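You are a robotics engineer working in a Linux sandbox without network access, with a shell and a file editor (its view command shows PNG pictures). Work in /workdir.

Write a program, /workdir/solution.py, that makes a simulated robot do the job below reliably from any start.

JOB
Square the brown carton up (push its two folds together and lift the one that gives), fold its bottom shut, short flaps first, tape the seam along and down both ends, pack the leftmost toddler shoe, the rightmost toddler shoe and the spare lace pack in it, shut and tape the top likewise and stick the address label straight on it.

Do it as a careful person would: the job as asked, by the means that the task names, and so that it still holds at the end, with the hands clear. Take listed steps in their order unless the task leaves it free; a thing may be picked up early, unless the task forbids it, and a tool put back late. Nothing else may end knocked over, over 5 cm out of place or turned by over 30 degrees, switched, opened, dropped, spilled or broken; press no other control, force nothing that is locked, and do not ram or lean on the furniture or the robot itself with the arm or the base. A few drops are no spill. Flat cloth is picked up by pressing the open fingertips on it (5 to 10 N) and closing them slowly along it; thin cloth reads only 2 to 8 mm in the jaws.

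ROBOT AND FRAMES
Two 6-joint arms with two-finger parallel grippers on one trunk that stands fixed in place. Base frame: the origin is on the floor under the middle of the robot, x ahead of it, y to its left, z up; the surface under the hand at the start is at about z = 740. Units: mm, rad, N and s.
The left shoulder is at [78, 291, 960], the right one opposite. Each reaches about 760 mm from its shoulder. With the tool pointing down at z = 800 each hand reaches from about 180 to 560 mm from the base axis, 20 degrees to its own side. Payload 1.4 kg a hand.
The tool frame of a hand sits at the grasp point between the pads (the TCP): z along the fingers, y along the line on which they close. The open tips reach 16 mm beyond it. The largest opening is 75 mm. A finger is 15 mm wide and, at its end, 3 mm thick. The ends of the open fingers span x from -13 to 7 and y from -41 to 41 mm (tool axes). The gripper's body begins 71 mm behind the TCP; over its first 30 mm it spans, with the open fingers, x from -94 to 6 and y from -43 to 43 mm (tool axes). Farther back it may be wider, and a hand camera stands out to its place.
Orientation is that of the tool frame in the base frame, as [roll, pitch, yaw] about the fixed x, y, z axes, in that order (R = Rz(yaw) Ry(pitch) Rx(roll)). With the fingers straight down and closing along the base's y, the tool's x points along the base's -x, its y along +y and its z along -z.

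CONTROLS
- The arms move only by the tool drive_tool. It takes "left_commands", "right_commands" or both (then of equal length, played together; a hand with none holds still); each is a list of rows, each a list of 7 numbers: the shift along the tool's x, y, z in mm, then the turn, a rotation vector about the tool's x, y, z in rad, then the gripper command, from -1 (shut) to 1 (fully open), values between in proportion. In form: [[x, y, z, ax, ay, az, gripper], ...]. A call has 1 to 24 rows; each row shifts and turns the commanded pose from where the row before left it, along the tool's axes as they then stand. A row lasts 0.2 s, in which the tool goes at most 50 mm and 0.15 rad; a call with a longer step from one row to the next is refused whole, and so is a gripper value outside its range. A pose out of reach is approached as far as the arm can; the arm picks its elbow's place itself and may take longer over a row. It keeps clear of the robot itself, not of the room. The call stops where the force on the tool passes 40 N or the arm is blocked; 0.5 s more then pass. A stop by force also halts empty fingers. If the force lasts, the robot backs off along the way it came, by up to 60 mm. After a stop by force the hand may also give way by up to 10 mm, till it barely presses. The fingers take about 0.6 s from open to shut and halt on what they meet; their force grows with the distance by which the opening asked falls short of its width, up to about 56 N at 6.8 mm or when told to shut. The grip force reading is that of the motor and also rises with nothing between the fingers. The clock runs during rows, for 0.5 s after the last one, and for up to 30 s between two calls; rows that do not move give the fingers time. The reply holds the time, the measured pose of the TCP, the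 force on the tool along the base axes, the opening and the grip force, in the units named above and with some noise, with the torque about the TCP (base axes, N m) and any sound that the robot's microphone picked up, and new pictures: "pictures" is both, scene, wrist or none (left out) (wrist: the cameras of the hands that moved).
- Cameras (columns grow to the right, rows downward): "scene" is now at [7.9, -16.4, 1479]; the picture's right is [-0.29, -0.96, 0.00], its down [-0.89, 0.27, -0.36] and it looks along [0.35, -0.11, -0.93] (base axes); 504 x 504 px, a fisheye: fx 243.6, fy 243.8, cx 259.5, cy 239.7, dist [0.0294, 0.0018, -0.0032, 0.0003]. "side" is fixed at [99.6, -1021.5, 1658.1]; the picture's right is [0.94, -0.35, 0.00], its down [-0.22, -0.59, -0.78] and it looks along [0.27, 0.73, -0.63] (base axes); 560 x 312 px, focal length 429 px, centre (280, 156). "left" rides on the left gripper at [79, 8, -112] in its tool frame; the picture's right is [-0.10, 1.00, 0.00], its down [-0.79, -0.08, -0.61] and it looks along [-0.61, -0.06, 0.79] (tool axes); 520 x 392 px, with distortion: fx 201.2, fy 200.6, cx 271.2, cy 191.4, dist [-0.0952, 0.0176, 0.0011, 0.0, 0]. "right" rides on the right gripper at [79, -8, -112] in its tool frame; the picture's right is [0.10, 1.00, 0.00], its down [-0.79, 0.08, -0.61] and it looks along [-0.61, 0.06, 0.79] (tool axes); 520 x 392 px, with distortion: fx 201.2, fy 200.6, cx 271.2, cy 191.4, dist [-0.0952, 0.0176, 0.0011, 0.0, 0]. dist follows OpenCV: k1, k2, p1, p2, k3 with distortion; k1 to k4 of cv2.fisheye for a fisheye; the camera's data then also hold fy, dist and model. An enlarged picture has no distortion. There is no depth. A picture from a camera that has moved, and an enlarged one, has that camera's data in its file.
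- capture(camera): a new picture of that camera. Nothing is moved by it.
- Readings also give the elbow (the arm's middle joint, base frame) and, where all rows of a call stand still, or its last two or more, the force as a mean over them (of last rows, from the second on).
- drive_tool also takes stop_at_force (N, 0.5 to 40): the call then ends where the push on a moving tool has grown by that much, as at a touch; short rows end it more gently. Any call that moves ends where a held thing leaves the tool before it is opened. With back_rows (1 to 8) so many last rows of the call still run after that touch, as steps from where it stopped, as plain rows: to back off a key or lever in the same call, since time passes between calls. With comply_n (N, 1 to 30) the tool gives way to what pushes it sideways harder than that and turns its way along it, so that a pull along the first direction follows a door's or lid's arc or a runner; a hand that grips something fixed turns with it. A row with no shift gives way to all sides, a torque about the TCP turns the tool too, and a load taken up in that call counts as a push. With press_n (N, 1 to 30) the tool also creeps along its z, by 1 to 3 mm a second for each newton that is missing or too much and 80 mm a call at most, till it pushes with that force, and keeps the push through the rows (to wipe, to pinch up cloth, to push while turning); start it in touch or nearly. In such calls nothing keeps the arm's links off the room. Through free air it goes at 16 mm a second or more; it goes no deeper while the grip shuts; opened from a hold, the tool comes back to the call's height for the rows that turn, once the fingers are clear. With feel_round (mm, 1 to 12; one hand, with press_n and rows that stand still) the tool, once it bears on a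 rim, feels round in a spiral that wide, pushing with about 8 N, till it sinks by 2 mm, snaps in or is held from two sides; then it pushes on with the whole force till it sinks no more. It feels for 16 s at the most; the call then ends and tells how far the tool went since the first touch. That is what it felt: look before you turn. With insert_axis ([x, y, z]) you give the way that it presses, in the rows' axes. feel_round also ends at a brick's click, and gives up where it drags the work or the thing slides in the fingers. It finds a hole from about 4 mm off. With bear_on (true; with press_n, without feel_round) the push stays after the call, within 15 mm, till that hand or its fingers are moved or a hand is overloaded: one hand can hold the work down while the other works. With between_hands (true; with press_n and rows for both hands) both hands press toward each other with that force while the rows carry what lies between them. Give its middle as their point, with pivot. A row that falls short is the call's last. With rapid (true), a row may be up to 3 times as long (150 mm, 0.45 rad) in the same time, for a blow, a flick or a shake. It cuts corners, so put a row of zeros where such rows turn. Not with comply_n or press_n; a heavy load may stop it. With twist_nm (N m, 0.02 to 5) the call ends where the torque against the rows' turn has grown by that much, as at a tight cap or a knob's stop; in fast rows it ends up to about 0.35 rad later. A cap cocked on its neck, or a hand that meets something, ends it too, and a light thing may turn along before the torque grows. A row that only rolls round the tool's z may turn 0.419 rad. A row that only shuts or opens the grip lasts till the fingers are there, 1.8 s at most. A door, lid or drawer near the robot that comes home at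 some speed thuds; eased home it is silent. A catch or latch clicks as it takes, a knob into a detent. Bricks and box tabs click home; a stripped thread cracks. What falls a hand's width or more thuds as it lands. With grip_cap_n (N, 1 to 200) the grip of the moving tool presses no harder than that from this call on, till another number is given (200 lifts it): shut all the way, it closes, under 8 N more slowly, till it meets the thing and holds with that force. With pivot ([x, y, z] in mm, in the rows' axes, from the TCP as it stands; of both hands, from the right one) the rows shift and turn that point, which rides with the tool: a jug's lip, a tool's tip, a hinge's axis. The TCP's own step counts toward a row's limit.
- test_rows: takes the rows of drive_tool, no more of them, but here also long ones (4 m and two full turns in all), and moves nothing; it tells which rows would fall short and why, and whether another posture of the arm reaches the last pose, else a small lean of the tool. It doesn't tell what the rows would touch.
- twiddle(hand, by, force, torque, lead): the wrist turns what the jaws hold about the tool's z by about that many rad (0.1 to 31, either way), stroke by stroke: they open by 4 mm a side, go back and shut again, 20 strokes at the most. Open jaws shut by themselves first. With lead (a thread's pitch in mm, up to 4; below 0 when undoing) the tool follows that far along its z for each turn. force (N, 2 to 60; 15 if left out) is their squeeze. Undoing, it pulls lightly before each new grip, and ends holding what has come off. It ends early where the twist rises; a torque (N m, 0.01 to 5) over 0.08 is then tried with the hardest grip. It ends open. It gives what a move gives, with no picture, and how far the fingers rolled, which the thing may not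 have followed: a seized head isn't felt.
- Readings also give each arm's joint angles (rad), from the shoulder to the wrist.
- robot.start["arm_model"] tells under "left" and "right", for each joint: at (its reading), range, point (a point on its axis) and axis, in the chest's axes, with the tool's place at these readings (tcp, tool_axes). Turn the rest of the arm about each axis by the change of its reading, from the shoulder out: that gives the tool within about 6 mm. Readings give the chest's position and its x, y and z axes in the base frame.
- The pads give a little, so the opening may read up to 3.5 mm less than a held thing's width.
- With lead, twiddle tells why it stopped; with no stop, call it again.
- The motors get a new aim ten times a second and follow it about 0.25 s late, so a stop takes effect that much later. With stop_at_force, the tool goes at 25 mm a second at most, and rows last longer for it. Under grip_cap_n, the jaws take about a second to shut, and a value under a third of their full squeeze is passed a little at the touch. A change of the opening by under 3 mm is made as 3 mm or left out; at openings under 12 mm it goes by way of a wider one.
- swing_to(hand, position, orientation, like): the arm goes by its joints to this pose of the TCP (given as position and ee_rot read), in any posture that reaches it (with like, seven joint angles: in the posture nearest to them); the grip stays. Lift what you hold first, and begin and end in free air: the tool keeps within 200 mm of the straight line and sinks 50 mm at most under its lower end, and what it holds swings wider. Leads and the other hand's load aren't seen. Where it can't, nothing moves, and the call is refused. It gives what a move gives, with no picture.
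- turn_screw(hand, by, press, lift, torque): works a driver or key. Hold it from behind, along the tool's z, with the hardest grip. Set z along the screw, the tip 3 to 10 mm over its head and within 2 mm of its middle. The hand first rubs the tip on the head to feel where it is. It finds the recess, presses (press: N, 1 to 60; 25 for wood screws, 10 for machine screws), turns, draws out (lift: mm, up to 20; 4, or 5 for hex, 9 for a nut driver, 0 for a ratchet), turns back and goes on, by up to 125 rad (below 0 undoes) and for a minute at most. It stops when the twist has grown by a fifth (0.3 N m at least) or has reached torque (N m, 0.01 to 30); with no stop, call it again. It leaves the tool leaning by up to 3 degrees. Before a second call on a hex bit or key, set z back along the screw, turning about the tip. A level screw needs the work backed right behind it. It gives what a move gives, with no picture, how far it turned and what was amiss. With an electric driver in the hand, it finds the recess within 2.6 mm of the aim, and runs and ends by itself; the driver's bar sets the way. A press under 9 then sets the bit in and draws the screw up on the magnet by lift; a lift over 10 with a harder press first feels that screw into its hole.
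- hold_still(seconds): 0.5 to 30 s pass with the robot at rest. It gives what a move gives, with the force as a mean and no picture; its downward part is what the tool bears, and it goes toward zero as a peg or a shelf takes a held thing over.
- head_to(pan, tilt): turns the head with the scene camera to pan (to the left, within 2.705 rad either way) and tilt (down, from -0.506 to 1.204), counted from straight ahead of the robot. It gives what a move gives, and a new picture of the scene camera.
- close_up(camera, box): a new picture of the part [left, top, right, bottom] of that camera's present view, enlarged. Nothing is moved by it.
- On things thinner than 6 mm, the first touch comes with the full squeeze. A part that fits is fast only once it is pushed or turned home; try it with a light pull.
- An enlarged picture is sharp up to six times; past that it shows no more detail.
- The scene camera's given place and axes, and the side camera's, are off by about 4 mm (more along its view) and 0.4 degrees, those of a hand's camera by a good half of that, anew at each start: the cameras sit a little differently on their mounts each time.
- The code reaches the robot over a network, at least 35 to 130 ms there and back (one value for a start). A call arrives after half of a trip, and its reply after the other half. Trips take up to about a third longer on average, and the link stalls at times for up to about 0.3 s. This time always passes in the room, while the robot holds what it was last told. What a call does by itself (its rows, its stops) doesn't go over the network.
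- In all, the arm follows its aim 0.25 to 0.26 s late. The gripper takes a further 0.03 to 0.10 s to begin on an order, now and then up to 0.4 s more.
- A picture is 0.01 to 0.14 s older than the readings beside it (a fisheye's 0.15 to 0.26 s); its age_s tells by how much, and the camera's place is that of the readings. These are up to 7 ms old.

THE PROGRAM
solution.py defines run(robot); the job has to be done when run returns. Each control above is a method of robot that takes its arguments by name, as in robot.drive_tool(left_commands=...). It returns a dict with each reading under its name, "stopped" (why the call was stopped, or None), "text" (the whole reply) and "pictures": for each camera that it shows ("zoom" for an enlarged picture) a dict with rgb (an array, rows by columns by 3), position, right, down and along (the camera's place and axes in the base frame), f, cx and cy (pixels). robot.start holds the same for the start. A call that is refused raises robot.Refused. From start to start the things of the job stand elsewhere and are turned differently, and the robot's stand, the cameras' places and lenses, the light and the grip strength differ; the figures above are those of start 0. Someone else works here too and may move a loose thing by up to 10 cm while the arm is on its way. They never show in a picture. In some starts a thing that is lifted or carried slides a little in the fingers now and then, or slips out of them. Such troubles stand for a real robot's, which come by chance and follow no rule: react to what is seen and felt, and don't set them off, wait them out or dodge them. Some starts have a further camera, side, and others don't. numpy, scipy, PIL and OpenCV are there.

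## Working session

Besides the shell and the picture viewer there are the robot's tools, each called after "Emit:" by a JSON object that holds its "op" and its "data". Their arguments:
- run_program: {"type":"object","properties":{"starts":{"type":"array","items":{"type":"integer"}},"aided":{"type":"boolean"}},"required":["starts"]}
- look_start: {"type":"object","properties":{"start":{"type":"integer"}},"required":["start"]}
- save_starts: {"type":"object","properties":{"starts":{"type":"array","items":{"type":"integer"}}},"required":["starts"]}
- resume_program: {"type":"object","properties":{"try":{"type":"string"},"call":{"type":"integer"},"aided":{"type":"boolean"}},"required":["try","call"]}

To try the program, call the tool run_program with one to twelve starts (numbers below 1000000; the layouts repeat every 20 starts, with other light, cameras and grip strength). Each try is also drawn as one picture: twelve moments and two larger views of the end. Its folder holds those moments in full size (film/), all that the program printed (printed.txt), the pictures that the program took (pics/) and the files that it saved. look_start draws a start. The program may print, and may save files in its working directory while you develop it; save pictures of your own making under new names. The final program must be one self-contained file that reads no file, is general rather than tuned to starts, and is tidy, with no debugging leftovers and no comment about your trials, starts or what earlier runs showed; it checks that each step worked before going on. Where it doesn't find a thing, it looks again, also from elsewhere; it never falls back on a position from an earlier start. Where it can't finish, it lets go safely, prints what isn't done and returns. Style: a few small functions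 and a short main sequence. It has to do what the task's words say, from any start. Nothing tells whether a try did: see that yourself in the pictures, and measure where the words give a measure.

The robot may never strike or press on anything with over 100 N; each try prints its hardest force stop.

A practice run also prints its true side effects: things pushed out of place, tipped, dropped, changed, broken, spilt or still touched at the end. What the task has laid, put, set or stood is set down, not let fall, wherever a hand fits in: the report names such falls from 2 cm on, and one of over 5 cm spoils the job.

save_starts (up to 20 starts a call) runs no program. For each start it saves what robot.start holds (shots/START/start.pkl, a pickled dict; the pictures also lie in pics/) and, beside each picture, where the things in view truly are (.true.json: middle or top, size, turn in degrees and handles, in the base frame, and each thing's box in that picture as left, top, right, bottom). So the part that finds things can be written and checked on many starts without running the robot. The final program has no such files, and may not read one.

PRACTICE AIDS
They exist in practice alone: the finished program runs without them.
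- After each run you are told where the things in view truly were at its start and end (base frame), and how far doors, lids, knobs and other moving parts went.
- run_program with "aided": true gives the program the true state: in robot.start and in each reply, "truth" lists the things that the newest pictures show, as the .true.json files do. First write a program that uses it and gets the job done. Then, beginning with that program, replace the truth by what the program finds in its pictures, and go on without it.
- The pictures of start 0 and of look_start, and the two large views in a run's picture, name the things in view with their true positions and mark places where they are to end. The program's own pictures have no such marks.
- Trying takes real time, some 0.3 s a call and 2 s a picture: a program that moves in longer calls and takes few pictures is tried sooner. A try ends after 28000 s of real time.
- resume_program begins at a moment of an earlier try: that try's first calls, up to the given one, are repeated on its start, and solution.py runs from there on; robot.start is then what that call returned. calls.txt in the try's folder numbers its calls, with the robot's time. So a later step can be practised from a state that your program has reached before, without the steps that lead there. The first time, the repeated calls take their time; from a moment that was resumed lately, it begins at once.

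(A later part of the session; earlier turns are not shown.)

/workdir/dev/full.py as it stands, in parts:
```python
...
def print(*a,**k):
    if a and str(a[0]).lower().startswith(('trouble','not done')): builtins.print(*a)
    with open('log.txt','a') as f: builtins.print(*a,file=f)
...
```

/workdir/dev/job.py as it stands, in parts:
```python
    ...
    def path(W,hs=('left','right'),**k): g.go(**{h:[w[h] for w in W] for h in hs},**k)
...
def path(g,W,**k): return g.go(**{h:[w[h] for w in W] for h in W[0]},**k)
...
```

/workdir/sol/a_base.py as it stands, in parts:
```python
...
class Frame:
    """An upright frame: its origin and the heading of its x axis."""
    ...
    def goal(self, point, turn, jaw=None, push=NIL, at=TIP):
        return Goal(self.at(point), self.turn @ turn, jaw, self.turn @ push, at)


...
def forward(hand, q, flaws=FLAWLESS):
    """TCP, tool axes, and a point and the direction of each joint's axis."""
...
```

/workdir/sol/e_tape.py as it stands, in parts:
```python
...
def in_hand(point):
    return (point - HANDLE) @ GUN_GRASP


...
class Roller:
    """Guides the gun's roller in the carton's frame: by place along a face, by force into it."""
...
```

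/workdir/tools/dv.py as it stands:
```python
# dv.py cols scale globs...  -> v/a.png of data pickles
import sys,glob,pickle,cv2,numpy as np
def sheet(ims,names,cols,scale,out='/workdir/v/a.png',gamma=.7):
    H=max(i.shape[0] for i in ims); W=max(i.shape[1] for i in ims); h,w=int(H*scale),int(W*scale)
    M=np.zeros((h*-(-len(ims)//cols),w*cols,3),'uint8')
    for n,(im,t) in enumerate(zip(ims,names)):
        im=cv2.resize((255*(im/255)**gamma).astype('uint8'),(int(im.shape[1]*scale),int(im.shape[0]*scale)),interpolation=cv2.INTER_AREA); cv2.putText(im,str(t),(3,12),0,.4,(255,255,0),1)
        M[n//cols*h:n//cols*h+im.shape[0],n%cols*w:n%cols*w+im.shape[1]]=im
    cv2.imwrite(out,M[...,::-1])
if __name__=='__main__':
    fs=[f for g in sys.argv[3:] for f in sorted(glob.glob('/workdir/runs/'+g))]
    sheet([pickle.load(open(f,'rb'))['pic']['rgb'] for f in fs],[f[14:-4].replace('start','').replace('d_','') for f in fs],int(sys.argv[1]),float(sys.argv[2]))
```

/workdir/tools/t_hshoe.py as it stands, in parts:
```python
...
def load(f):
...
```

Emit:
{"op": "run_program", "data": {"starts": [224,229,231,232,233,234,222,226], "aided": true}}

```text
start 224: the program ran to its end; ended at 871 s after 459 calls; force stops 0; side effects: none; picture: runs/110_start224/film.png
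truly, at the start (base frame, mm): toddler shoe middle [625.0, 13.0, 771.0], turned -142.0 degrees; brown carton inside top [355.0, -106.0, 828.0], turned -145.0 degrees; toddler shoe middle [551.0, -38.0, 771.0], turned -148.0 degrees; spare lace pack middle [563.0, 138.0, 754.0], turned -80.0 degrees; address label middle [675.0, -147.0, 815.0], turned -145.0 degrees; brown carton back wall middle [241.0, -239.0, 752.0], turned to 178.0 degrees (shut 90.0, open 0.0); brown carton back bottom flap middle [187.0, -162.0, 752.0], turned to 0.0 degrees (shut 90.0, open 0.0); brown carton front bottom flap middle [327.0, -66.0, 742.0], turned to 0.0 degrees (shut 90.0, open 0.0); brown carton left wall middle [409.0, -123.0, 749.0], turned to 2.0 degrees (shut 90.0, open 0.0); brown carton left bottom flap middle [359.0, -49.0, 749.0], turned to 0.0 degrees (shut 90.0, open 0.0); brown carton back top flap middle [294.0, -317.0, 752.0], turned to 0.0 degrees (shut 90.0, open 0.0); brown carton front top flap middle [434.0, -220.0, 742.0], turned to 0.0 degrees (shut 90.0, open 0.0); brown carton left top flap middle [460.0, -197.0, 749.0], turned to 0.0 degrees (shut 90.0, open 0.0)
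truly, at the end (base frame, mm): brown carton middle [355.0, -166.0, 793.0], turned 120.0 degrees; toddler shoe middle [474.0, -136.0, 779.0], turned -141.0 degrees; brown carton inside top [430.0, -122.0, 748.0], turned 120.0 degrees; toddler shoe middle [561.0, -41.0, 771.0], turned -150.0 degrees; spare lace pack middle [563.0, 138.0, 754.0], turned -80.0 degrees; address label middle [675.0, -147.0, 815.0], turned -145.0 degrees; red tape gun middle [109.0, -546.0, 769.0], turned 35.0 degrees; brown carton right top flap middle [368.0, -14.0, 883.0], turned to 1.0 degrees (shut 90.0, open 0.0); brown carton front top flap middle [356.0, -165.0, 887.0], turned to 1.0 degrees (shut 90.0, open 0.0); brown carton right wall middle [368.0, -14.0, 793.0], turned to 87.7 degrees (shut 90.0, open 0.0); shoe wipe middle [-105.0, -617.0, 747.0], its own corners [[-107.0, -607.0, 749.0], [-111.0, -618.0, 744.0], [-103.0, -629.0, 746.0], [-99.0, -622.0, 741.0]], 49% lying open; carton leaflet middle [553.0, -544.0, 873.0], turned -145.0 degrees
truly, parts that move: brown carton back wall turns from 90 (shut) to 0 (open) degrees: 178 at the start, 45 to 178 on the way, 92.3 at the end; brown carton back bottom flap turns from 90 (shut) to 0 (open) degrees: 0 at the start, -29.5 to 90.3 on the way, 90.2 at the end; brown carton front bottom flap turns from 90 (shut) to 0 (open) degrees: 0 at the start, 0 to 90 on the way, 89.8 at the end; brown carton left wall turns from 90 (shut) to 0 (open) degrees: 2 at the start, 2 to 135 on the way, 87.7 at the end; brown carton left bottom flap turns from 90 (shut) to 0 (open) degrees: 0 at the start, 0 to 160.8 on the way, 89.9 at the end; brown carton back top flap turns from 90 (shut) to 0 (open) degrees: 0 at the start, -1.3 to 4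 on the way, 0.9 at the end; brown carton front top flap turns from 90 (shut) to 0 (open) degrees: 0 at the start, -2.1 to 2.2 on the way, 1 at the end; brown carton left top flap turns from 90 (shut) to 0 (open) degrees: 0 at the start, -1.9 to 1.5 on the way, -1.4 at the end
Trouble: the shoe hasn't gone into the carton
Trouble: an arm fell short
Trouble: an arm fell short
Trouble: an arm fell short
Trouble: an arm fell short
Trouble: an arm fell short
TROUBLE gave up

start 229: the program ran to its end; ended at 1277 s after 673 calls; force stops 0; side effects: none; picture: runs/110_start229/film.png
truly, at the start (base frame, mm): brown carton middle [352.0, -83.0, 742.0], turned -142.0 degrees; toddler shoe middle [691.0, -25.0, 771.0], turned -150.0 degrees; brown carton inside top [324.0, -48.0, 828.0], turned -142.0 degrees; toddler shoe middle [583.0, -84.0, 771.0], turned -173.0 degrees; spare lace pack middle [580.0, 84.0, 754.0], turned -132.0 degrees; address label middle [711.0, -232.0, 815.0], turned -180.0 degrees; brown carton back wall middle [219.0, -188.0, 752.0], turned to 178.0 degrees (shut 90.0, open 0.0); brown carton left wall middle [379.0, -61.0, 749.0], turned to 2.0 degrees (shut 90.0, open 0.0); brown carton back top flap middle [277.0, -262.0, 752.0], turned to 0.0 degrees (shut 90.0, open 0.0); brown carton front top flap middle [410.0, -156.0, 742.0], turned to 0.0 degrees (shut 90.0, open 0.0); brown carton left top flap middle [435.0, -131.0, 749.0], turned to 0.0 degrees (shut 90.0, open 0.0); brown carton back bottom flap middle [160.0, -115.0, 752.0], turned to 0.0 degrees (shut 90.0, open 0.0); brown carton front bottom flap middle [293.0, -9.0, 742.0], turned to 0.0 degrees (shut 90.0, open 0.0); brown carton left bottom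 flap middle [323.0, 9.0, 749.0], turned to 0.0 degrees (shut 90.0, open 0.0); red tape gun middle [248.0, -510.0, 769.0], turned 21.0 degrees
truly, at the end (base frame, mm): brown carton middle [344.0, -263.0, 792.0], turned 129.0 degrees; toddler shoe middle [479.0, -217.0, 779.0], turned -122.0 degrees; brown carton inside top [411.0, -209.0, 748.0], turned 129.0 degrees; toddler shoe middle [420.0, -262.0, 779.0], turned -143.0 degrees; spare lace pack middle [463.0, -261.0, 786.0], turned 140.0 degrees; address label middle [377.0, -246.0, 845.0], turned -148.0 degrees; red tape gun middle [249.0, -516.0, 769.0], turned 19.0 degrees; brown carton front top flap middle [377.0, -236.0, 843.0], turned to 90.0 degrees (shut 90.0, open 0.0); shoe wipe middle [-86.0, -610.0, 747.0], its own corners [[-87.0, -600.0, 749.0], [-92.0, -610.0, 744.0], [-84.0, -622.0, 746.0], [-80.0, -615.0, 741.0]], 49% lying open; brown carton left top flap middle [459.0, -270.0, 839.0], turned to 89.9 degrees (shut 90.0, open 0.0)
truly, parts that move: brown carton back wall turns from 90 (shut) to 0 (open) degrees: 178 at the start, 45 to 178 on the way, 90.9 at the end; brown carton left wall turns from 90 (shut) to 0 (open) degrees: 2 at the start, 2 to 135 on the way, 89.1 at the end; brown carton back top flap turns from 90 (shut) to 0 (open) degrees: 0 at the start, -1.2 to 90.3 on the way, 90.2 at the end; brown carton front top flap turns from 90 (shut) to 0 (open) degrees: 0 at the start, 0 to 90.1 on the way, 90 at the end; brown carton left top flap turns from 90 (shut) to 0 (open) degrees: 0 at the start, -4.5 to 94.9 on the way, 89.9 at the end; brown carton back bottom flap turns from 90 (shut) to 0 (open) degrees: 0 at the start, -28.6 to 90.4 on the way, 90 at the end;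 brown carton front bottom flap turns from 90 (shut) to 0 (open) degrees: 0 at the start, -1.8 to 90.4 on the way, 90 at the end; brown carton left bottom flap turns from 90 (shut) to 0 (open) degrees: 0 at the start, 0 to 162 on the way, 89.7 at the end
Trouble: the shoe isn't where it was

start 231: the program ran to its end; ended at 1274 s after 690 calls; force stops 0; side effects: none; picture: runs/110_start231/film.png
truly, at the start (base frame, mm): toddler shoe middle [616.0, -38.0, 771.0], turned -144.0 degrees; brown carton inside top [343.0, -150.0, 828.0], turned -147.0 degrees; toddler shoe middle [541.0, -87.0, 771.0], turned -150.0 degrees; spare lace pack middle [526.0, 75.0, 754.0], turned -131.0 degrees; address label middle [661.0, -199.0, 815.0], turned -147.0 degrees; brown carton back wall middle [225.0, -280.0, 752.0], turned to 178.0 degrees (shut 90.0, open 0.0); brown carton back top flap middle [276.0, -359.0, 752.0], turned to 0.0 degrees (shut 90.0, open 0.0); brown carton left wall middle [397.0, -168.0, 749.0], turned to 2.0 degrees (shut 90.0, open 0.0); brown carton front top flap middle [419.0, -266.0, 742.0], turned to 0.0 degrees (shut 90.0, open 0.0); brown carton back bottom flap middle [174.0, -201.0, 752.0], turned to 0.0 degrees (shut 90.0, open 0.0); brown carton left top flap middle [446.0, -244.0, 749.0], turned to 0.0 degrees (shut 90.0, open 0.0); brown carton front bottom flap middle [316.0, -109.0, 742.0], turned to 0.0 degrees (shut 90.0, open 0.0); brown carton left bottom flap middle [348.0, -93.0, 749.0], turned to 0.0 degrees (shut 90.0, open 0.0); red tape gun middle [84.0, -580.0, 769.0], turned 33.0 degrees; label feeder middle [676.0, -221.0, 777.0], turned -147.0 degrees; carton leaflet middle [530.0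, -593.0, 873.0], turned -147.0 degrees
truly, at the end (base frame, mm): brown carton middle [341.0, -269.0, 792.0], turned 129.0 degrees; toddler shoe middle [472.0, -225.0, 779.0], turned -139.0 degrees; brown carton inside top [409.0, -214.0, 748.0], turned 129.0 degrees; toddler shoe middle [412.0, -272.0, 779.0], turned -140.0 degrees; spare lace pack middle [464.0, -269.0, 787.0], turned -48.0 degrees; address label middle [383.0, -247.0, 845.0], turned -140.0 degrees; red tape gun middle [89.0, -581.0, 769.0], turned 31.0 degrees; brown carton front top flap middle [375.0, -242.0, 843.0], turned to 89.6 degrees (shut 90.0, open 0.0); brown carton left top flap middle [458.0, -276.0, 839.0], turned to 89.9 degrees (shut 90.0, open 0.0); carton leaflet middle [530.0, -593.0, 873.0], turned -147.0 degrees; brown carton left wall middle [485.0, -309.0, 792.0], turned to 89.7 degrees (shut 90.0, open 0.0)
truly, parts that move: brown carton back wall turns from 90 (shut) to 0 (open) degrees: 178 at the start, 45 to 178 on the way, 90.3 at the end; brown carton back top flap turns from 90 (shut) to 0 (open) degrees: 0 at the start, -1 to 90.3 on the way, 90.2 at the end; brown carton left wall turns from 90 (shut) to 0 (open) degrees: 2 at the start, 2 to 135 on the way, 89.7 at the end; brown carton front top flap turns from 90 (shut) to 0 (open) degrees: 0 at the start, -3 to 89.7 on the way, 89.6 at the end; brown carton back bottom flap turns from 90 (shut) to 0 (open) degrees: 0 at the start, -29.9 to 90.3 on the way, 90 at the end; brown carton left top flap turns from 90 (shut) to 0 (open) degrees: 0 at the start, -3 to 101.3 on the way, 89.9 at the end; brown carton front bottom flap turns from 90 (shut) to 0 (open) degrees: 0 at the start, -1.5 to 90.4 on the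 way, 90 at the end; brown carton left bottom flap turns from 90 (shut) to 0 (open) degrees: 0 at the start, 0 to 158.9 on the way, 89.7 at the end
Trouble: the left hand missed the lace pack

start 232: the program ran to its end; ended at 1215 s after 656 calls; force stops 0; side effects: none; picture: runs/110_start232/film.png
truly, at the start (base frame, mm): toddler shoe middle [754.0, 61.0, 771.0], turned -154.0 degrees; brown carton inside top [477.0, -117.0, 828.0], turned -149.0 degrees; toddler shoe middle [647.0, -16.0, 771.0], turned -147.0 degrees; spare lace pack middle [623.0, 146.0, 754.0], turned -81.0 degrees; address label middle [765.0, -127.0, 815.0], turned -135.0 degrees; brown carton back bottom flap middle [306.0, -163.0, 752.0], turned to 0.0 degrees (shut 90.0, open 0.0); brown carton right bottom flap middle [278.0, -184.0, 745.0], turned to -0.0 degrees (shut 90.0, open 0.0); brown carton back wall middle [354.0, -243.0, 752.0], turned to 178.0 degrees (shut 90.0, open 0.0); brown carton front bottom flap middle [451.0, -75.0, 742.0], turned to 0.0 degrees (shut 90.0, open 0.0); brown carton left bottom flap middle [483.0, -60.0, 749.0], turned to 0.0 degrees (shut 90.0, open 0.0); brown carton back top flap middle [403.0, -324.0, 752.0], turned to 0.0 degrees (shut 90.0, open 0.0); brown carton left wall middle [530.0, -137.0, 749.0], turned to 2.0 degrees (shut 90.0, open 0.0); brown carton front top flap middle [548.0, -236.0, 742.0], turned to 0.0 degrees (shut 90.0, open 0.0); brown carton left top flap middle [576.0, -214.0, 749.0], turned to 0.0 degrees (shut 90.0, open 0.0); red tape gun middle [231.0, -458.0, 769.0], turned 11.0 degrees
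truly, at the end (base frame, mm): brown carton middle [366.0, -240.0, 792.0], turned 133.0 degrees; toddler shoe middle [484.0, -190.0, 778.0], turned -141.0 degrees; brown carton inside top [430.0, -181.0, 748.0], turned 133.0 degrees; toddler shoe middle [438.0, -238.0, 779.0], turned -138.0 degrees; spare lace pack middle [486.0, -233.0, 792.0], turned -46.0 degrees; address label middle [391.0, -214.0, 846.0], turned -138.0 degrees; red tape gun middle [231.0, -459.0, 769.0], turned 12.0 degrees; shoe wipe middle [-50.0, -538.0, 747.0], its own corners [[-51.0, -528.0, 749.0], [-56.0, -539.0, 744.0], [-48.0, -550.0, 746.0], [-44.0, -543.0, 741.0]], 49% lying open; yellow tub middle [-21.0, -700.0, 767.0], turned -58.0 degrees; brown carton front top flap middle [398.0, -211.0, 844.0], turned to 89.2 degrees (shut 90.0, open 0.0)
truly, parts that move: brown carton back bottom flap turns from 90 (shut) to 0 (open) degrees: 0 at the start, -28.7 to 90.4 on the way, 90 at the end; brown carton right bottom flap turns from 90 (shut) to 0 (open) degrees: -0 at the start, -1.9 to 159.7 on the way, 89.7 at the end; brown carton back wall turns from 90 (shut) to 0 (open) degrees: 178 at the start, 45 to 178 on the way, 90.9 at the end; brown carton front bottom flap turns from 90 (shut) to 0 (open) degrees: 0 at the start, -1.7 to 90.1 on the way, 90 at the end; brown carton left bottom flap turns from 90 (shut) to 0 (open) degrees: 0 at the start, 0 to 158.6 on the way, 89.7 at the end; brown carton back top flap turns from 90 (shut) to 0 (open) degrees: 0 at the start, -2.1 to 90.3 on the way, 90.2 at the end; brown carton left wall turns from 90 (shut) to 0 (open) degrees: 2 at the start, 2 to 135 on the way, 89.1 at the end; brown carton front top flap turns from 90 (shut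) to 0 (open) degrees: 0 at the start, 0 to 89.3 on the way, 89.2 at the end

start 233: the program ran to its end; ended at 394 s after 202 calls; force stops 1, the hardest at 40 N; side effects: none; picture: runs/110_start233/film.png
truly, at the start (base frame, mm): brown carton middle [396.0, 23.0, 742.0], turned -75.0 degrees; toddler shoe middle [363.0, 347.0, 771.0], turned -113.0 degrees; brown carton inside top [353.0, 11.0, 828.0], turned -75.0 degrees; toddler shoe middle [344.0, 223.0, 771.0], turned -93.0 degrees; spare lace pack middle [221.0, 252.0, 754.0], turned 59.0 degrees; address label middle [562.0, 134.0, 815.0], turned -97.0 degrees; brown carton front bottom flap middle [305.0, -2.0, 742.0], turned to 0.0 degrees (shut 90.0, open 0.0); brown carton left bottom flap middle [300.0, 33.0, 749.0], turned to 0.0 degrees (shut 90.0, open 0.0); brown carton back bottom flap middle [349.0, -166.0, 752.0], turned to 0.0 degrees (shut 90.0, open 0.0); brown carton left wall middle [387.0, 57.0, 749.0], turned to 2.0 degrees (shut 90.0, open 0.0); brown carton back wall middle [440.0, -142.0, 752.0], turned to 178.0 degrees (shut 90.0, open 0.0); brown carton right wall middle [449.0, -176.0, 745.0], turned to 2.0 degrees (shut 90.0, open 0.0); brown carton left top flap middle [474.0, 80.0, 749.0], turned to 0.0 degrees (shut 90.0, open 0.0); brown carton front top flap middle [487.0, 47.0, 742.0], turned to 0.0 degrees (shut 90.0, open 0.0); brown carton back top flap middle [530.0, -118.0, 752.0], turned to 0.0 degrees (shut 90.0, open 0.0); label feeder middle [588.0, 131.0, 777.0], turned -97.0 degrees
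truly, at the end (base frame, mm): brown carton middle [298.0, 40.0, 742.0], turned -89.0 degrees; toddler shoe middle [363.0, 347.0, 771.0], turned -113.0 degrees; brown carton inside top [254.0, 39.0, 828.0], turned -89.0 degrees; toddler shoe middle [342.0, 228.0, 771.0], turned -99.0 degrees; spare lace pack middle [221.0, 252.0, 754.0], turned 59.0 degrees; address label middle [562.0, 134.0, 815.0], turned -97.0 degrees; brown carton left bottom flap middle [208.0, 80.0, 778.0], turned to 0.5 degrees (shut 90.0, open 0.0); brown carton left wall middle [298.0, 82.0, 778.0], turned to 22.7 degrees (shut 90.0, open 0.0); brown carton left top flap middle [388.0, 83.0, 778.0], turned to 0.7 degrees (shut 90.0, open 0.0); brown carton front bottom flap middle [204.0, 38.0, 742.0], turned to 0.5 degrees (shut 90.0, open 0.0); shoe wipe middle [378.0, -657.0, 747.0], its own corners [[369.0, -652.0, 749.0], [375.0, -662.0, 744.0], [388.0, -664.0, 746.0], [385.0, -656.0, 741.0]], 49% lying open; brown carton front top flap middle [392.0, 41.0, 742.0], turned to 0.2 degrees (shut 90.0, open 0.0)
truly, parts that move: brown carton front bottom flap turns from 90 (shut) to 0 (open) degrees: 0 at the start, -0.1 to 0.5 on the way, 0.5 at the end; brown carton left bottom flap turns from 90 (shut) to 0 (open) degrees: 0 at the start, 0 to 0.5 on the way, 0.5 at the end; brown carton back bottom flap turns from 90 (shut) to 0 (open) degrees: 0 at the start, 0 to 0.5 on the way, 0.1 at the end; brown carton left wall turns from 90 (shut) to 0 (open) degrees: 2 at the start, 2 to 80.3 on the way, 22.7 at the end; brown carton back wall turns from 90 (shut) to 0 (open) degrees: 178 at the start, 99.7 to 178 on the way, 157.3 at the end; brown carton right wall turns from 90 (shut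) to 0 (open) degrees: 2 at the start, 2 to 80.3 on the way, 22.7 at the end; brown carton left top flap turns from 90 (shut) to 0 (open) degrees: 0 at the start, 0 to 0.7 on the way, 0.7 at the end; brown carton front top flap turns from 90 (shut) to 0 (open) degrees: 0 at the start, 0 to 0.3 on the way, 0.2 at the end
Trouble: the carton doesn't open
Trouble: stopped in row 8 (left hand): the force on the tool passed its limit at 40 N (the readings are from after the stop); the commanded pose is now the measured one
Trouble: an arm fell short
Trouble: an arm fell short
Trouble: an arm fell short
Trouble: an arm fell short
Trouble: an arm fell short
Trouble: an arm fell short
TROUBLE gave up

start 234: the program ran to its end; ended at 1193 s after 646 calls; force stops 0; side effects: spare lace pack was let fall 3 cm into its place; picture: runs/110_start234/film.png
truly, at the start (base frame, mm): brown carton middle [395.0, -25.0, 742.0], turned -96.0 degrees; toddler shoe middle [419.0, 314.0, 771.0], turned -83.0 degrees; brown carton inside top [351.0, -20.0, 828.0], turned -96.0 degrees; toddler shoe middle [484.0, 159.0, 771.0], turned -104.0 degrees; spare lace pack middle [309.0, 202.0, 754.0], turned -87.0 degrees; address label middle [638.0, 111.0, 815.0], turned -89.0 degrees; brown carton front bottom flap middle [302.0, -15.0, 742.0], turned to 0.0 degrees (shut 90.0, open 0.0); brown carton left bottom flap middle [309.0, 19.0, 749.0], turned to 0.0 degrees (shut 90.0, open 0.0); brown carton back bottom flap middle [284.0, -184.0, 752.0], turned to 0.0 degrees (shut 90.0, open 0.0); brown carton left wall middle [399.0, 10.0, 749.0], turned to 2.0 degrees (shut 90.0, open 0.0); brown carton back wall middle [377.0, -194.0, 752.0], turned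 to 178.0 degrees (shut 90.0, open 0.0); brown carton front top flap middle [488.0, -35.0, 742.0], turned to 0.0 degrees (shut 90.0, open 0.0); brown carton left top flap middle [488.0, 0.0, 749.0], turned to 0.0 degrees (shut 90.0, open 0.0); brown carton back top flap middle [470.0, -204.0, 752.0], turned to 0.0 degrees (shut 90.0, open 0.0); label feeder middle [664.0, 112.0, 777.0], turned -89.0 degrees
truly, at the end (base frame, mm): brown carton middle [401.0, -183.0, 792.0], turned 139.0 degrees; brown carton inside top [458.0, -117.0, 748.0], turned 139.0 degrees; toddler shoe middle [473.0, -171.0, 779.0], turned -134.0 degrees; spare lace pack middle [519.0, -162.0, 793.0], turned -40.0 degrees; address label middle [431.0, -147.0, 845.0], turned -130.0 degrees; red tape gun middle [485.0, -476.0, 769.0], turned 82.0 degrees; shoe wipe middle [392.0, -705.0, 747.0], its own corners [[383.0, -699.0, 749.0], [388.0, -710.0, 744.0], [402.0, -712.0, 746.0], [400.0, -704.0, 741.0]], 49% lying open; brown carton right wall middle [364.0, -37.0, 792.0], turned to 89.0 degrees (shut 90.0, open 0.0)
truly, parts that move: brown carton front bottom flap turns from 90 (shut) to 0 (open) degrees: 0 at the start, 0 to 90.5 on the way, 90 at the end; brown carton left bottom flap turns from 90 (shut) to 0 (open) degrees: 0 at the start, 0 to 161.2 on the way, 89.7 at the end; brown carton back bottom flap turns from 90 (shut) to 0 (open) degrees: 0 at the start, -27.5 to 90.4 on the way, 90 at the end; brown carton left wall turns from 90 (shut) to 0 (open) degrees: 2 at the start, 2 to 135 on the way, 89 at the end; brown carton back wall turns from 90 (shut) to 0 (open) degrees: 178 at the start, 45 to 178 on the way, 91 at the end; brown carton front top flap turns from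 90 (shut) to 0 (open) degrees: 0 at the start, 0 to 90.3 on the way, 90.1 at the end; brown carton left top flap turns from 90 (shut) to 0 (open) degrees: 0 at the start, -5.9 to 97.3 on the way, 89.9 at the end; brown carton back top flap turns from 90 (shut) to 0 (open) degrees: 0 at the start, -0.8 to 90.3 on the way, 90.2 at the end

start 222: the program ran to its end; ended at 1495 s after 863 calls; force stops 0; side effects: parcel gun is still touched; picture: runs/110_start222/film.png
truly, at the start (base frame, mm): toddler shoe middle [526.0, -23.0, 771.0], turned -140.0 degrees; brown carton inside top [263.0, -156.0, 828.0], turned -143.0 degrees; toddler shoe middle [455.0, -77.0, 771.0], turned -146.0 degrees; spare lace pack middle [412.0, 104.0, 754.0], turned 46.0 degrees; address label middle [584.0, -180.0, 815.0], turned -143.0 degrees; brown carton front top flap middle [347.0, -266.0, 742.0], turned to 0.0 degrees (shut 90.0, open 0.0); brown carton left top flap middle [372.0, -241.0, 749.0], turned to 0.0 degrees (shut 90.0, open 0.0); brown carton left wall middle [318.0, -170.0, 749.0], turned to 2.0 degrees (shut 90.0, open 0.0); brown carton back top flap middle [212.0, -369.0, 752.0], turned to 0.0 degrees (shut 90.0, open 0.0); brown carton back wall middle [155.0, -294.0, 752.0], turned to 178.0 degrees (shut 90.0, open 0.0); brown carton front bottom flap middle [233.0, -116.0, 742.0], turned to 0.0 degrees (shut 90.0, open 0.0); brown carton left bottom flap middle [263.0, -98.0, 749.0], turned to 0.0 degrees (shut 90.0, open 0.0); brown carton back bottom flap middle [98.0, -220.0, 752.0], turned to 0.0 degrees (shut 90.0, open 0.0); label feeder middle [599.0, -201.0, 777.0], turned -143.0 degrees; carton leaflet middle [482.0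, -583.0, 873.0], turned -143.0 degrees; red tape gun middle [37.0, -604.0, 769.0], turned 37.0 degrees
truly, at the end (base frame, mm): brown carton middle [317.0, -288.0, 792.0], turned 125.0 degrees; toddler shoe middle [452.0, -254.0, 779.0], turned -151.0 degrees; brown carton inside top [388.0, -238.0, 748.0], turned 125.0 degrees; toddler shoe middle [382.0, -297.0, 778.0], turned -151.0 degrees; spare lace pack middle [435.0, -299.0, 783.0], turned -59.0 degrees; address label middle [584.0, -180.0, 815.0], turned -143.0 degrees; red tape gun middle [208.0, -63.0, 900.0], turned -46.0 degrees; brown carton right wall middle [319.0, -138.0, 792.0], turned to 90.0 degrees (shut 90.0, open 0.0); brown carton right top flap middle [343.0, -173.0, 836.0], turned to 94.2 degrees (shut 90.0, open 0.0); brown carton front top flap middle [353.0, -263.0, 843.0], turned to 90.3 degrees (shut 90.0, open 0.0); brown carton right bottom flap middle [343.0, -174.0, 745.0], turned to 89.7 degrees (shut 90.0, open 0.0); brown carton back top flap middle [424.0, -213.0, 843.0], turned to 90.3 degrees (shut 90.0, open 0.0); brown carton back wall middle [460.0, -188.0, 792.0], turned to 90.0 degrees (shut 90.0, open 0.0); brown carton left top flap middle [434.0, -303.0, 839.0], turned to 90.0 degrees (shut 90.0, open 0.0)
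truly, parts that move: brown carton front top flap turns from 90 (shut) to 0 (open) degrees: 0 at the start, -2.1 to 90.3 on the way, 90.3 at the end; brown carton left top flap turns from 90 (shut) to 0 (open) degrees: 0 at the start, -1.5 to 101.4 on the way, 90 at the end; brown carton left wall turns from 90 (shut) to 0 (open) degrees: 2 at the start, 2 to 135 on the way, 90 at the end; brown carton back top flap turns from 90 (shut) to 0 (open) degrees: 0 at the start, -1.6 to 90.3 on the way, 90.3 at the end; brown carton back wall turns from 90 (shut) to 0 (open) degrees: 178 at the start, 45 to 178 on the way, 90 at the end; brown carton front bottom flap turns from 90 (shut) to 0 (open) degrees: 0 at the start, 0 to 90 on the way, 90 at the end; brown carton left bottom flap turns from 90 (shut) to 0 (open) degrees: 0 at the start, 0 to 163.3 on the way, 89.7 at the end; brown carton back bottom flap turns from 90 (shut) to 0 (open) degrees: 0 at the start, -30.1 to 90.3 on the way, 90 at the end
Trouble: the fingertips aren't at the folds
Trouble: the tape gun isn't in the hand as it should be
Trouble: the shoe isn't where it was
Trouble: an arm fell short
Trouble: an arm fell short
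Trouble: an arm fell short
Trouble: an arm fell short
Trouble: an arm fell short
Trouble: an arm fell short
TROUBLE gave up

start 226: the program ran to its end; ended at 1234 s after 675 calls; force stops 1, the hardest at 42 N; side effects: none; picture: runs/110_start226/film.png
truly, at the start (base frame, mm): toddler shoe middle [585.0, 53.0, 771.0], turned -135.0 degrees; brown carton inside top [288.0, -121.0, 828.0], turned -107.0 degrees; toddler shoe middle [472.0, 11.0, 771.0], turned -118.0 degrees; spare lace pack middle [477.0, 171.0, 754.0], turned 84.0 degrees; address label middle [614.0, -145.0, 815.0], turned -96.0 degrees; brown carton left wall middle [341.0, -100.0, 749.0], turned to 2.0 degrees (shut 90.0, open 0.0); brown carton left bottom flap middle [255.0, -74.0, 749.0], turned to 0.0 degrees (shut 90.0, open 0.0); brown carton front bottom flap middle [241.0, -107.0, 742.0], turned to 0.0 degrees (shut 90.0, open 0.0); brown carton left top flap middle [427.0, -126.0, 749.0], turned to 0.0 degrees (shut 90.0, open 0.0); brown carton back wall middle [282.0, -297.0, 752.0], turned to 178.0 degrees (shut 90.0, open 0.0); brown carton front top flap middle [421.0, -161.0, 742.0], turned to 0.0 degrees (shut 90.0, open 0.0); brown carton back bottom flap middle [192.0, -270.0, 752.0], turned to 0.0 degrees (shut 90.0, open 0.0); brown carton back top flap middle [372.0, -324.0, 752.0], turned to 0.0 degrees (shut 90.0, open 0.0); label feeder middle [640.0, -147.0, 777.0], turned -96.0 degrees
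truly, at the end (base frame, mm): brown carton middle [348.0, -267.0, 792.0], turned 130.0 degrees; toddler shoe middle [468.0, -225.0, 778.0], turned -143.0 degrees; brown carton inside top [414.0, -212.0, 748.0], turned 130.0 degrees; toddler shoe middle [423.0, -266.0, 779.0], turned -149.0 degrees; spare lace pack middle [468.0, -270.0, 802.0], turned -50.0 degrees; address label middle [390.0, -248.0, 845.0], turned -139.0 degrees; red tape gun middle [157.0, -614.0, 769.0], turned 49.0 degrees; brown carton front top flap middle [381.0, -239.0, 843.0], turned to 90.1 degrees (shut 90.0, open 0.0); shoe wipe middle [24.0, -749.0, 747.0], its own corners [[20.0, -740.0, 749.0], [19.0, -752.0, 744.0], [29.0, -761.0, 746.0], [31.0, -752.0, 741.0]], 49% lying open; brown carton left top flap middle [463.0, -272.0, 839.0], turned to 89.9 degrees (shut 90.0, open 0.0); carton leaflet middle [556.0, -511.0, 873.0], turned -145.0 degrees
truly, parts that move: brown carton left wall turns from 90 (shut) to 0 (open) degrees: 2 at the start, 2 to 135 on the way, 89.2 at the end; brown carton left bottom flap turns from 90 (shut) to 0 (open) degrees: 0 at the start, 0 to 161.8 on the way, 89.7 at the end; brown carton front bottom flap turns from 90 (shut) to 0 (open) degrees: 0 at the start, 0 to 90.4 on the way, 90 at the end; brown carton left top flap turns from 90 (shut) to 0 (open) degrees: 0 at the start, -1.5 to 98.4 on the way, 89.9 at the end; brown carton back wall turns from 90 (shut) to 0 (open) degrees: 178 at the start, 45 to 178 on the way, 90.8 at the end; brown carton front top flap turns from 90 (shut) to 0 (open) degrees: 0 at the start, -1 to 90.3 on the way, 90.1 at the end; brown carton back bottom flap turns from 90 (shut) to 0 (open) degrees: 0 at the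 start, -28.5 to 90.3 on the way, 90 at the end; brown carton back top flap turns from 90 (shut) to 0 (open) degrees: 0 at the start, -1.2 to 90.3 on the way, 90.2 at the end
Trouble: stopped in row 5 (left hand): the force on the tool passed its limit at 42 N (the readings are from after the stop); the commanded pose is now the measured one
Trouble: the tape gun isn't where it was
```

```bash
cd /workdir; L(){ sed -n "/== $2[a-z]/,\$p" runs/110_start$1/log.txt | sed 's/hand out of reach, approached as far as the arm can: //; s/(1 is at the shoulder)//' | cut -c1-150 | head -$3; echo; }; L 224 11 22; L 233 2 24; L 222 18 200 | grep -v '^#' | head -24
```

```text
== 11turn_on_bottom: call 333 t606
   l shoe err [-7. -3. -4.] 
# pack 36.0 46.2 [-1.4 -1.1 -2.8]
    in box [(41, 30, -14, 0), (28, 184, -22, 0), (-95, 310, -39, 0)]
== 12pack: call 352 t650
   box (395,-139,793,-48) th88 
   l shoe err [-11.  -8.  -5.] 
Trouble: the shoe hasn't gone into the carton
    > (412,-157,793,-53) th88 bb90 fb90 lb90 rb90
   box (428,-119,793,-60) th87 
   z shoe err [ 365. -122.  -83.] 
   ! 383 left row 7 (row 7: the arm would meet the robot's body; short by 13.0 mm and 0.017 rad)
   ! 384 left row 1 (row 1: the arm would meet the robot's body; short by 19.0 mm and 0.017 rad)
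Trouble: an arm fell short
    > (429,-119,793,-60) th88 bb90 fb90 lb90 rb90
   z shoe err [ 360. -126.  -82.]  q0.74/0.65
   ! 399 left row 7 (row 7: the arm would meet the robot's body; short by 12.0 mm and 0.017 rad)
   ! 400 left row 1 (row 1: the arm would meet the robot's body; short by 18.0 mm and 0.017 rad)
Trouble: an arm fell short
    > (429,-119,793,-60) th88 bb90 fb90 lb90 rb90
   z shoe err [ 371. -104.  -86.] 
   ! 415 left row 7 (row 7: the arm would meet the robot's body; short by 14.0 mm and 0.017 rad)

== 2calibrate: call 47 t67
   span 16.5 -1.9208968690259667
   span 18 -1.8866936226489202
   span 20 -2.0787545333404864
   span 22 -1.7199241320652732
Trouble: the carton doesn't open
   span 16.5 -2.0468605153358794
   span 18 -23.38456283501381
   ! 115 stopped in row 8 (left hand): the force on the tool passed its limit at 40 N (the readings are from after the stop); the commanded pose is no
Trouble: stopped in row 8 (left hand): the force on the tool passed its limit at 40 N (the readings are from after the stop); the commanded pose is no
    > (326,-68,826,-92) th72 
   ! 121 heard: thud
   box (299,-39,776,-89) th24  ERR [-55.  10.] -79
== 3square_up: call 128 t265
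   box (299,-39,776,-89) th24  ERR [-54.  10.] -79
   ! 130 left row 13 (row 13: the arm would meet the other arm; short by 31.0 mm and 0.07 rad)
Trouble: an arm fell short
    > (300,-39,776,-89) th24 
   box (299,-39,776,-89) th24  ERR [-55.  10.] -79
   ! 142 left row 13 (row 13: the arm would meet the other arm; short by 30.0 mm and 0.07 rad)
Trouble: an arm fell short
    > (300,-39,776,-89) th24 
   ! 154 left row 13 (row 13: the arm would meet the other arm; short by 35.0 mm and 0.087 rad)
Trouble: an arm fell short

== 18roll_flap: call 577 t1092
   box (372,-264,792,-69) th90 bt28 fb90 ft46 lb90 lt87 rt94
   box (372,-262,794,-70) th90 bb90 bt44 fb90 ft46 lb90 lt87 rt94
   box (369,-253,795,-59) th90 bb90 bt43 fb90 ft45 lb90 lt87 rt94
   box (389,-239,795,-55) th90 bb90 bt43 fb90 ft45 lb90 lt87 rt94
   r tape gun err [-4.  1. -1.] 
   table at -18
   box (388,-238,793,-55) th90 bb90 bt37 fb90 ft45 lb90 lt87 rt94
   near [ 2. -4.  1.] 0.87
   box (388,-238,792,-55) th90 bb90 bt90 fb90 ft90 lb90 lt90 rt94
   roller off -16 err 0 m0.69
   ! 625 heard: snap, rip
   ! 661 right row 6 (row 6: the arm would meet the robot's body; short by 5.0 mm and 0.035 rad)
   ! 662 right row 1 (row 1: the arm would meet the robot's body; short by 5.0 mm and 0.035 rad)
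   ! 663 right row 1 (row 1: the arm would meet the robot's body; short by 5.0 mm and 0.035 rad)
   ! 664 right row 1 (row 1: the arm would meet the robot's body; short by 5.0 mm and 0.035 rad)
   ! 665 right row 1 (row 1: the arm would meet the robot's body; short by 4.0 mm and 0.035 rad)
Trouble: an arm fell short
    > (388,-238,792,-55) th90 bb90 bt90 fb90 ft90 lt90 rb90 rt94
   ! 674 right row 2 (row 2: the arm would meet the robot's body; short by 5.0 mm and 0.035 rad)
   ! 675 right row 1 (row 1: the arm would meet the robot's body; short by 16.0 mm and 0.087 rad)
   ! 676 right row 1 (row 1: the arm would meet the robot's body; short by 17.0 mm and 0.07 rad)
   ! 683 right row 2 (row 2: the arm would meet the robot's body; short by 17.0 mm and 0.087 rad)
   ! 684 right row 1 (row 1: the arm would meet the robot's body; short by 17.0 mm and 0.087 rad)
```

```bash
cd /workdir; cat dev/mock.py | head -64; cat > /tmp/a.py <<'E'
import sys,re; sys.path.insert(0,'/workdir/dev'); sys.path.insert(0,'/workdir/tools')
from harness import *
np.set_printoptions(precision=2,suppress=True)
h=open('/workdir/runs/110_start222/ck_18roll_flap.pkl','rb'); pickle.load(h); n,L,A,e,v=pickle.load(h); print(A.flaws)
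box=Frame(390,-240,ON_BOTTOM,-55); R=Roller(None,box); A.load=(in_hand(GUN_WEIGHT[0]),4.6); R.at=R.at+vec(0,0,16)
for a in ((-133,4,27),(-133,4,53),(-158,4,38),(-168,88,38,NIL,-35),(100,197,90)):
    q=A.aim(R.goal(*a)['right']); o=[]
    for qq,fl in((A.wish,A.flaws),(q,FLAWLESS)):
        t,r,P,ax=forward('right',qq,fl); P=np.r_[np.linspace(*P[2:4],5),P[4:5],[t+r@HAND_CORNERS[0]]]; o.append(np.hypot(P[:,0]+35,P[:,1]).round())
    print(a[:3],q,*o,P[[4,5,6]].round().tolist())
E
python /tmp/a.py
```

```text
"ideal robot: records every Goal passed to Arm.aim and checks sphere clearances"
from harness import *
import col
NEED=np.full(64,30.); NEED[55:60]=(40,45,65,65,55)
class Refused(Exception): pass
class Mock:
    Refused=Refused
    def __init__(s):
        s.P={h:(vec(295,157*k,1000),HANGING.copy()) for h,k in SIDE.items()}; s.jaw={h:75. for h in SIDE}; s.n=0; s.rows=0; s.log=[]; s.start=s.reply()
    def reply(s):
        r=dict(time=0,text='',stopped=None,pictures={})
        for h,(p,R) in s.P.items(): r.update({h+'_position':p.tolist(),h+'_ee_rot':Rotation.from_matrix(R).as_euler('xyz').tolist(),h+'_grip_width':max(s.jaw[h],3),h+'_joint angles':[0]*7})
        return r
    def head_to(s,**k): return s.reply()
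    swing_to=head_to
    def drive_tool(s,pictures=None,**k):
        s.n+=1; C={h:k[h+'_commands'] for h in SIDE if h+'_commands' in k}; n=len(next(iter(C.values()))); s.rows+=n
        for i in range(n):
            for h,c in C.items():
                r=np.array(c[i]); p,R=s.P[h]; assert np.linalg.norm(r[:3])<=50 and np.linalg.norm(r[3:6])<=.15 and abs(r[6])<=1,r
                s.P[h]=(p+R@r[:3],R@Rotation.from_rotvec(r[3:6]).as_matrix()); s.jaw[h]=(r[6]+1)*37.5
            s.log.append((s.n,dict(s.P),dict(s.jaw)))
        return s.reply()
def balls(h,p,R,o):
    B=col.balls(o); P=p+B[:,:3]@R.T; J=forward(h,inverse(h,p,R))[2]; t=np.linspace(0,1,6)[:,None]
    return np.r_[P,J[1]+(J[2]-J[1])*t,J[2]+(J[3]-J[2])*t,[(J[3]+J[4])/2]],np.r_[B[:,3],[42]*6,[40]*6,35]
_b=balls
def balls(h,p,R,o):
    P,r=_b(h,p,R,o); P[-13]=arm_balls(*forward(h,inverse(h,p,R)))[0][3]; r[-13]=36; return P,r
def stiff():
    "goals land exactly"
    S.STIFFNESS[:]=1e9; S.FRICTION[:]=0; Arm.learn=lambda *a,**k:None
def report(m,boxes=(),tag='',quiet=False):
    W={}
    def low(k,v,n):
        if v<W.get(k,(999,))[0]: W[k]=(v,n)
    for n,P,J in m.log:
        B={h:balls(h,*P[h],J[h]) for h in SIDE}; L=B['left']
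        low('hands',col.apart((L[0],L[1]+NEED[-len(L[1]):]),B['right']),n)
        for h in SIDE:
            q=inverse(h,*P[h]); low('q'+h[0],100*min((q-LOW).min(),(HIGH-q).min()),n)
            low('mast',col.apart(B[h],col.MAST)-35,n); low('plate',col.gap((B[h][0][:-13],B[h][1][:-13]),col.PLATE),n)
            for name,p,sz in boxes: low(name,col.gap(B[h],(vec(*p[:2],740+sz[2]/2),spin(Z,p[2]),np.array(sz)/2)),n)
    if not quiet: print(tag,' '.join('%s %d@%d'%(k,*v) for k,v in W.items() if v[0]<25),'| calls',m.n,'rows',m.rows)
    m.log=[]; return W
def gunballs(p,R):
    G=R@GUN_GRASP.T; return col.gun_spheres(p+R@in_hand(ROLLER),G)
def wedge(Sp,p):
    "gap to the leaning leaflet"
    L=Frame(*p[:2],740,p[2]).local(Sp[0]); n=unit(vec(0,-265,150)); d=np.maximum.reduce([(L-vec(0,-96,0))@n,abs(L[:,0])-210,L[:,2]-265]); return (d-Sp[1]).min()
def report(m,boxes=(),tag='',gun=False,box=None,lim=20):
    W={}
    def low(k,v,n):
        if v<W.get(k,(999,))[0]: W[k]=(v,n-m.log[0][0])
    for n,P,J in m.log:
        B={h:balls(h,*P[h],J[h]) for h in SIDE}; L=B['left']
        low('hands',col.apart((L[0],L[1]+NEED[-len(L[1]):]),B['right']),n)
        for h in SIDE: q=inverse(h,*P[h]); low('q'+h[0],100*min((q-LOW).min(),(HIGH-q).min())+13.5,n)
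        if gun: B['gun']=gunballs(*P['right']); low('gun-left',col.apart(L,B['gun']),n); low('gun-table',(B['gun'][0][:,2]-B['gun'][1]).min()-740,n)
        for h,Sp in B.items():
            low('mast',col.apart(Sp,col.MAST)-35,n); low('plate',col.gap(Sp if h=='gun' else (Sp[0][:-13],Sp[1][:-13]),col.PLATE),n)
            for name,p,sz in boxes: low(h[0]+'-'+name,wedge(Sp,p) if name=='leaflet' else col.gap(Sp,(vec(*p[:2],740+sz[2]/2),spin(Z,p[2]),np.array(sz)/2)),n)
    print(tag,' '.join('%s %d@%d'%(k,*v) for k,v in W.items() if v[0]<lim))
    m.log=[]; return W
[-0.35  0.03  1.18  3.68 -0.25 -3.53 12.12 -2.11 -9.03  0.88 -1.91]
(-133, 4, 27) [ 1.63  0.24  2.76 -1.29  2.67 -0.83] [245. 223. 202. 182. 163. 111. 229.] [235. 214. 192. 171. 150.  95. 206.] [[49.0, -125.0, 982.0], [45.0, -52.0, 972.0], [137.0, -114.0, 898.0]]
(-133, 4, 53) [ 1.4  -0.43  2.91 -0.92  2.41 -0.49] [402. 357. 313. 272. 233. 184. 268.] [397. 352. 307. 265. 225. 174. 245.] [[78.0, -194.0, 1043.0], [90.0, -121.0, 1044.0], [166.0, -141.0, 935.0]]
(-158, 4, 38) [ 1.65  0.11  2.75 -1.24  2.68 -0.72] [277. 248. 220. 192. 165. 109. 218.] [268. 238. 208. 178. 150.  92. 191.] [[46.0, -126.0, 1004.0], [40.0, -52.0, 1000.0], [127.0, -100.0, 910.0]]
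(-168, 88, 38) [ 1.79 -0.37  2.59 -0.54  2.8  -0.62] [393. 337. 281. 224. 169. 100. 203.] [389. 332. 274. 217. 160.  88. 177.] [[26.0, -148.0, 1105.0], [10.0, -76.0, 1096.0], [95.0, -120.0, 1002.0]]
(100, 197, 90) [-0.5  -0.17  1.74  0.08  0.46 -0.18] [302. 347. 396. 448. 502. 569. 587.] [297. 341. 390. 442. 496. 564. 582.] [[253.0, -404.0, 1280.0], [318.0, -439.0, 1275.0], [365.0, -423.0, 1151.0]]
```

```bash
cd /workdir; ls runs/110_start224/d_3[5-8]* runs/110_start233/d_1[0-2]* | sed 's/.*start//' | tr '\n' ' '; python - <<'E'
import sys; sys.path.insert(0,'/workdir/tools')
from dv import *
P=lambda g:pickle.load(open(sorted(glob.glob('/workdir/runs/'+g))[0],'rb'))['pic']['rgb']
F=lambda g:cv2.imread(sorted(glob.glob('/workdir/runs/'+g))[-1])[:,70:574,::-1]
sheet([P('110_start224/d_35[4-9]_shoe*'),P('110_start224/d_36*spy*'),P('110_start224/d_38*shoe*'),P('110_start233/d_11*spy*'),P('110_start233/d_12*box*'),F('110_start222/film/*')],'abcdef',3,.85)
E
```

```text
224/d_352_spy.pkl 224/d_353_box.pkl 224/d_356_shoe.pkl 224/d_365_spy.pkl 224/d_380_box.pkl 224/d_381_shoe.pkl 224/d_385_spy.pkl 233/d_102_flatcarton.pkl 233/d_116_spy.pkl 233/d_128_box.pkl 233/d_129_box.pkl 
```

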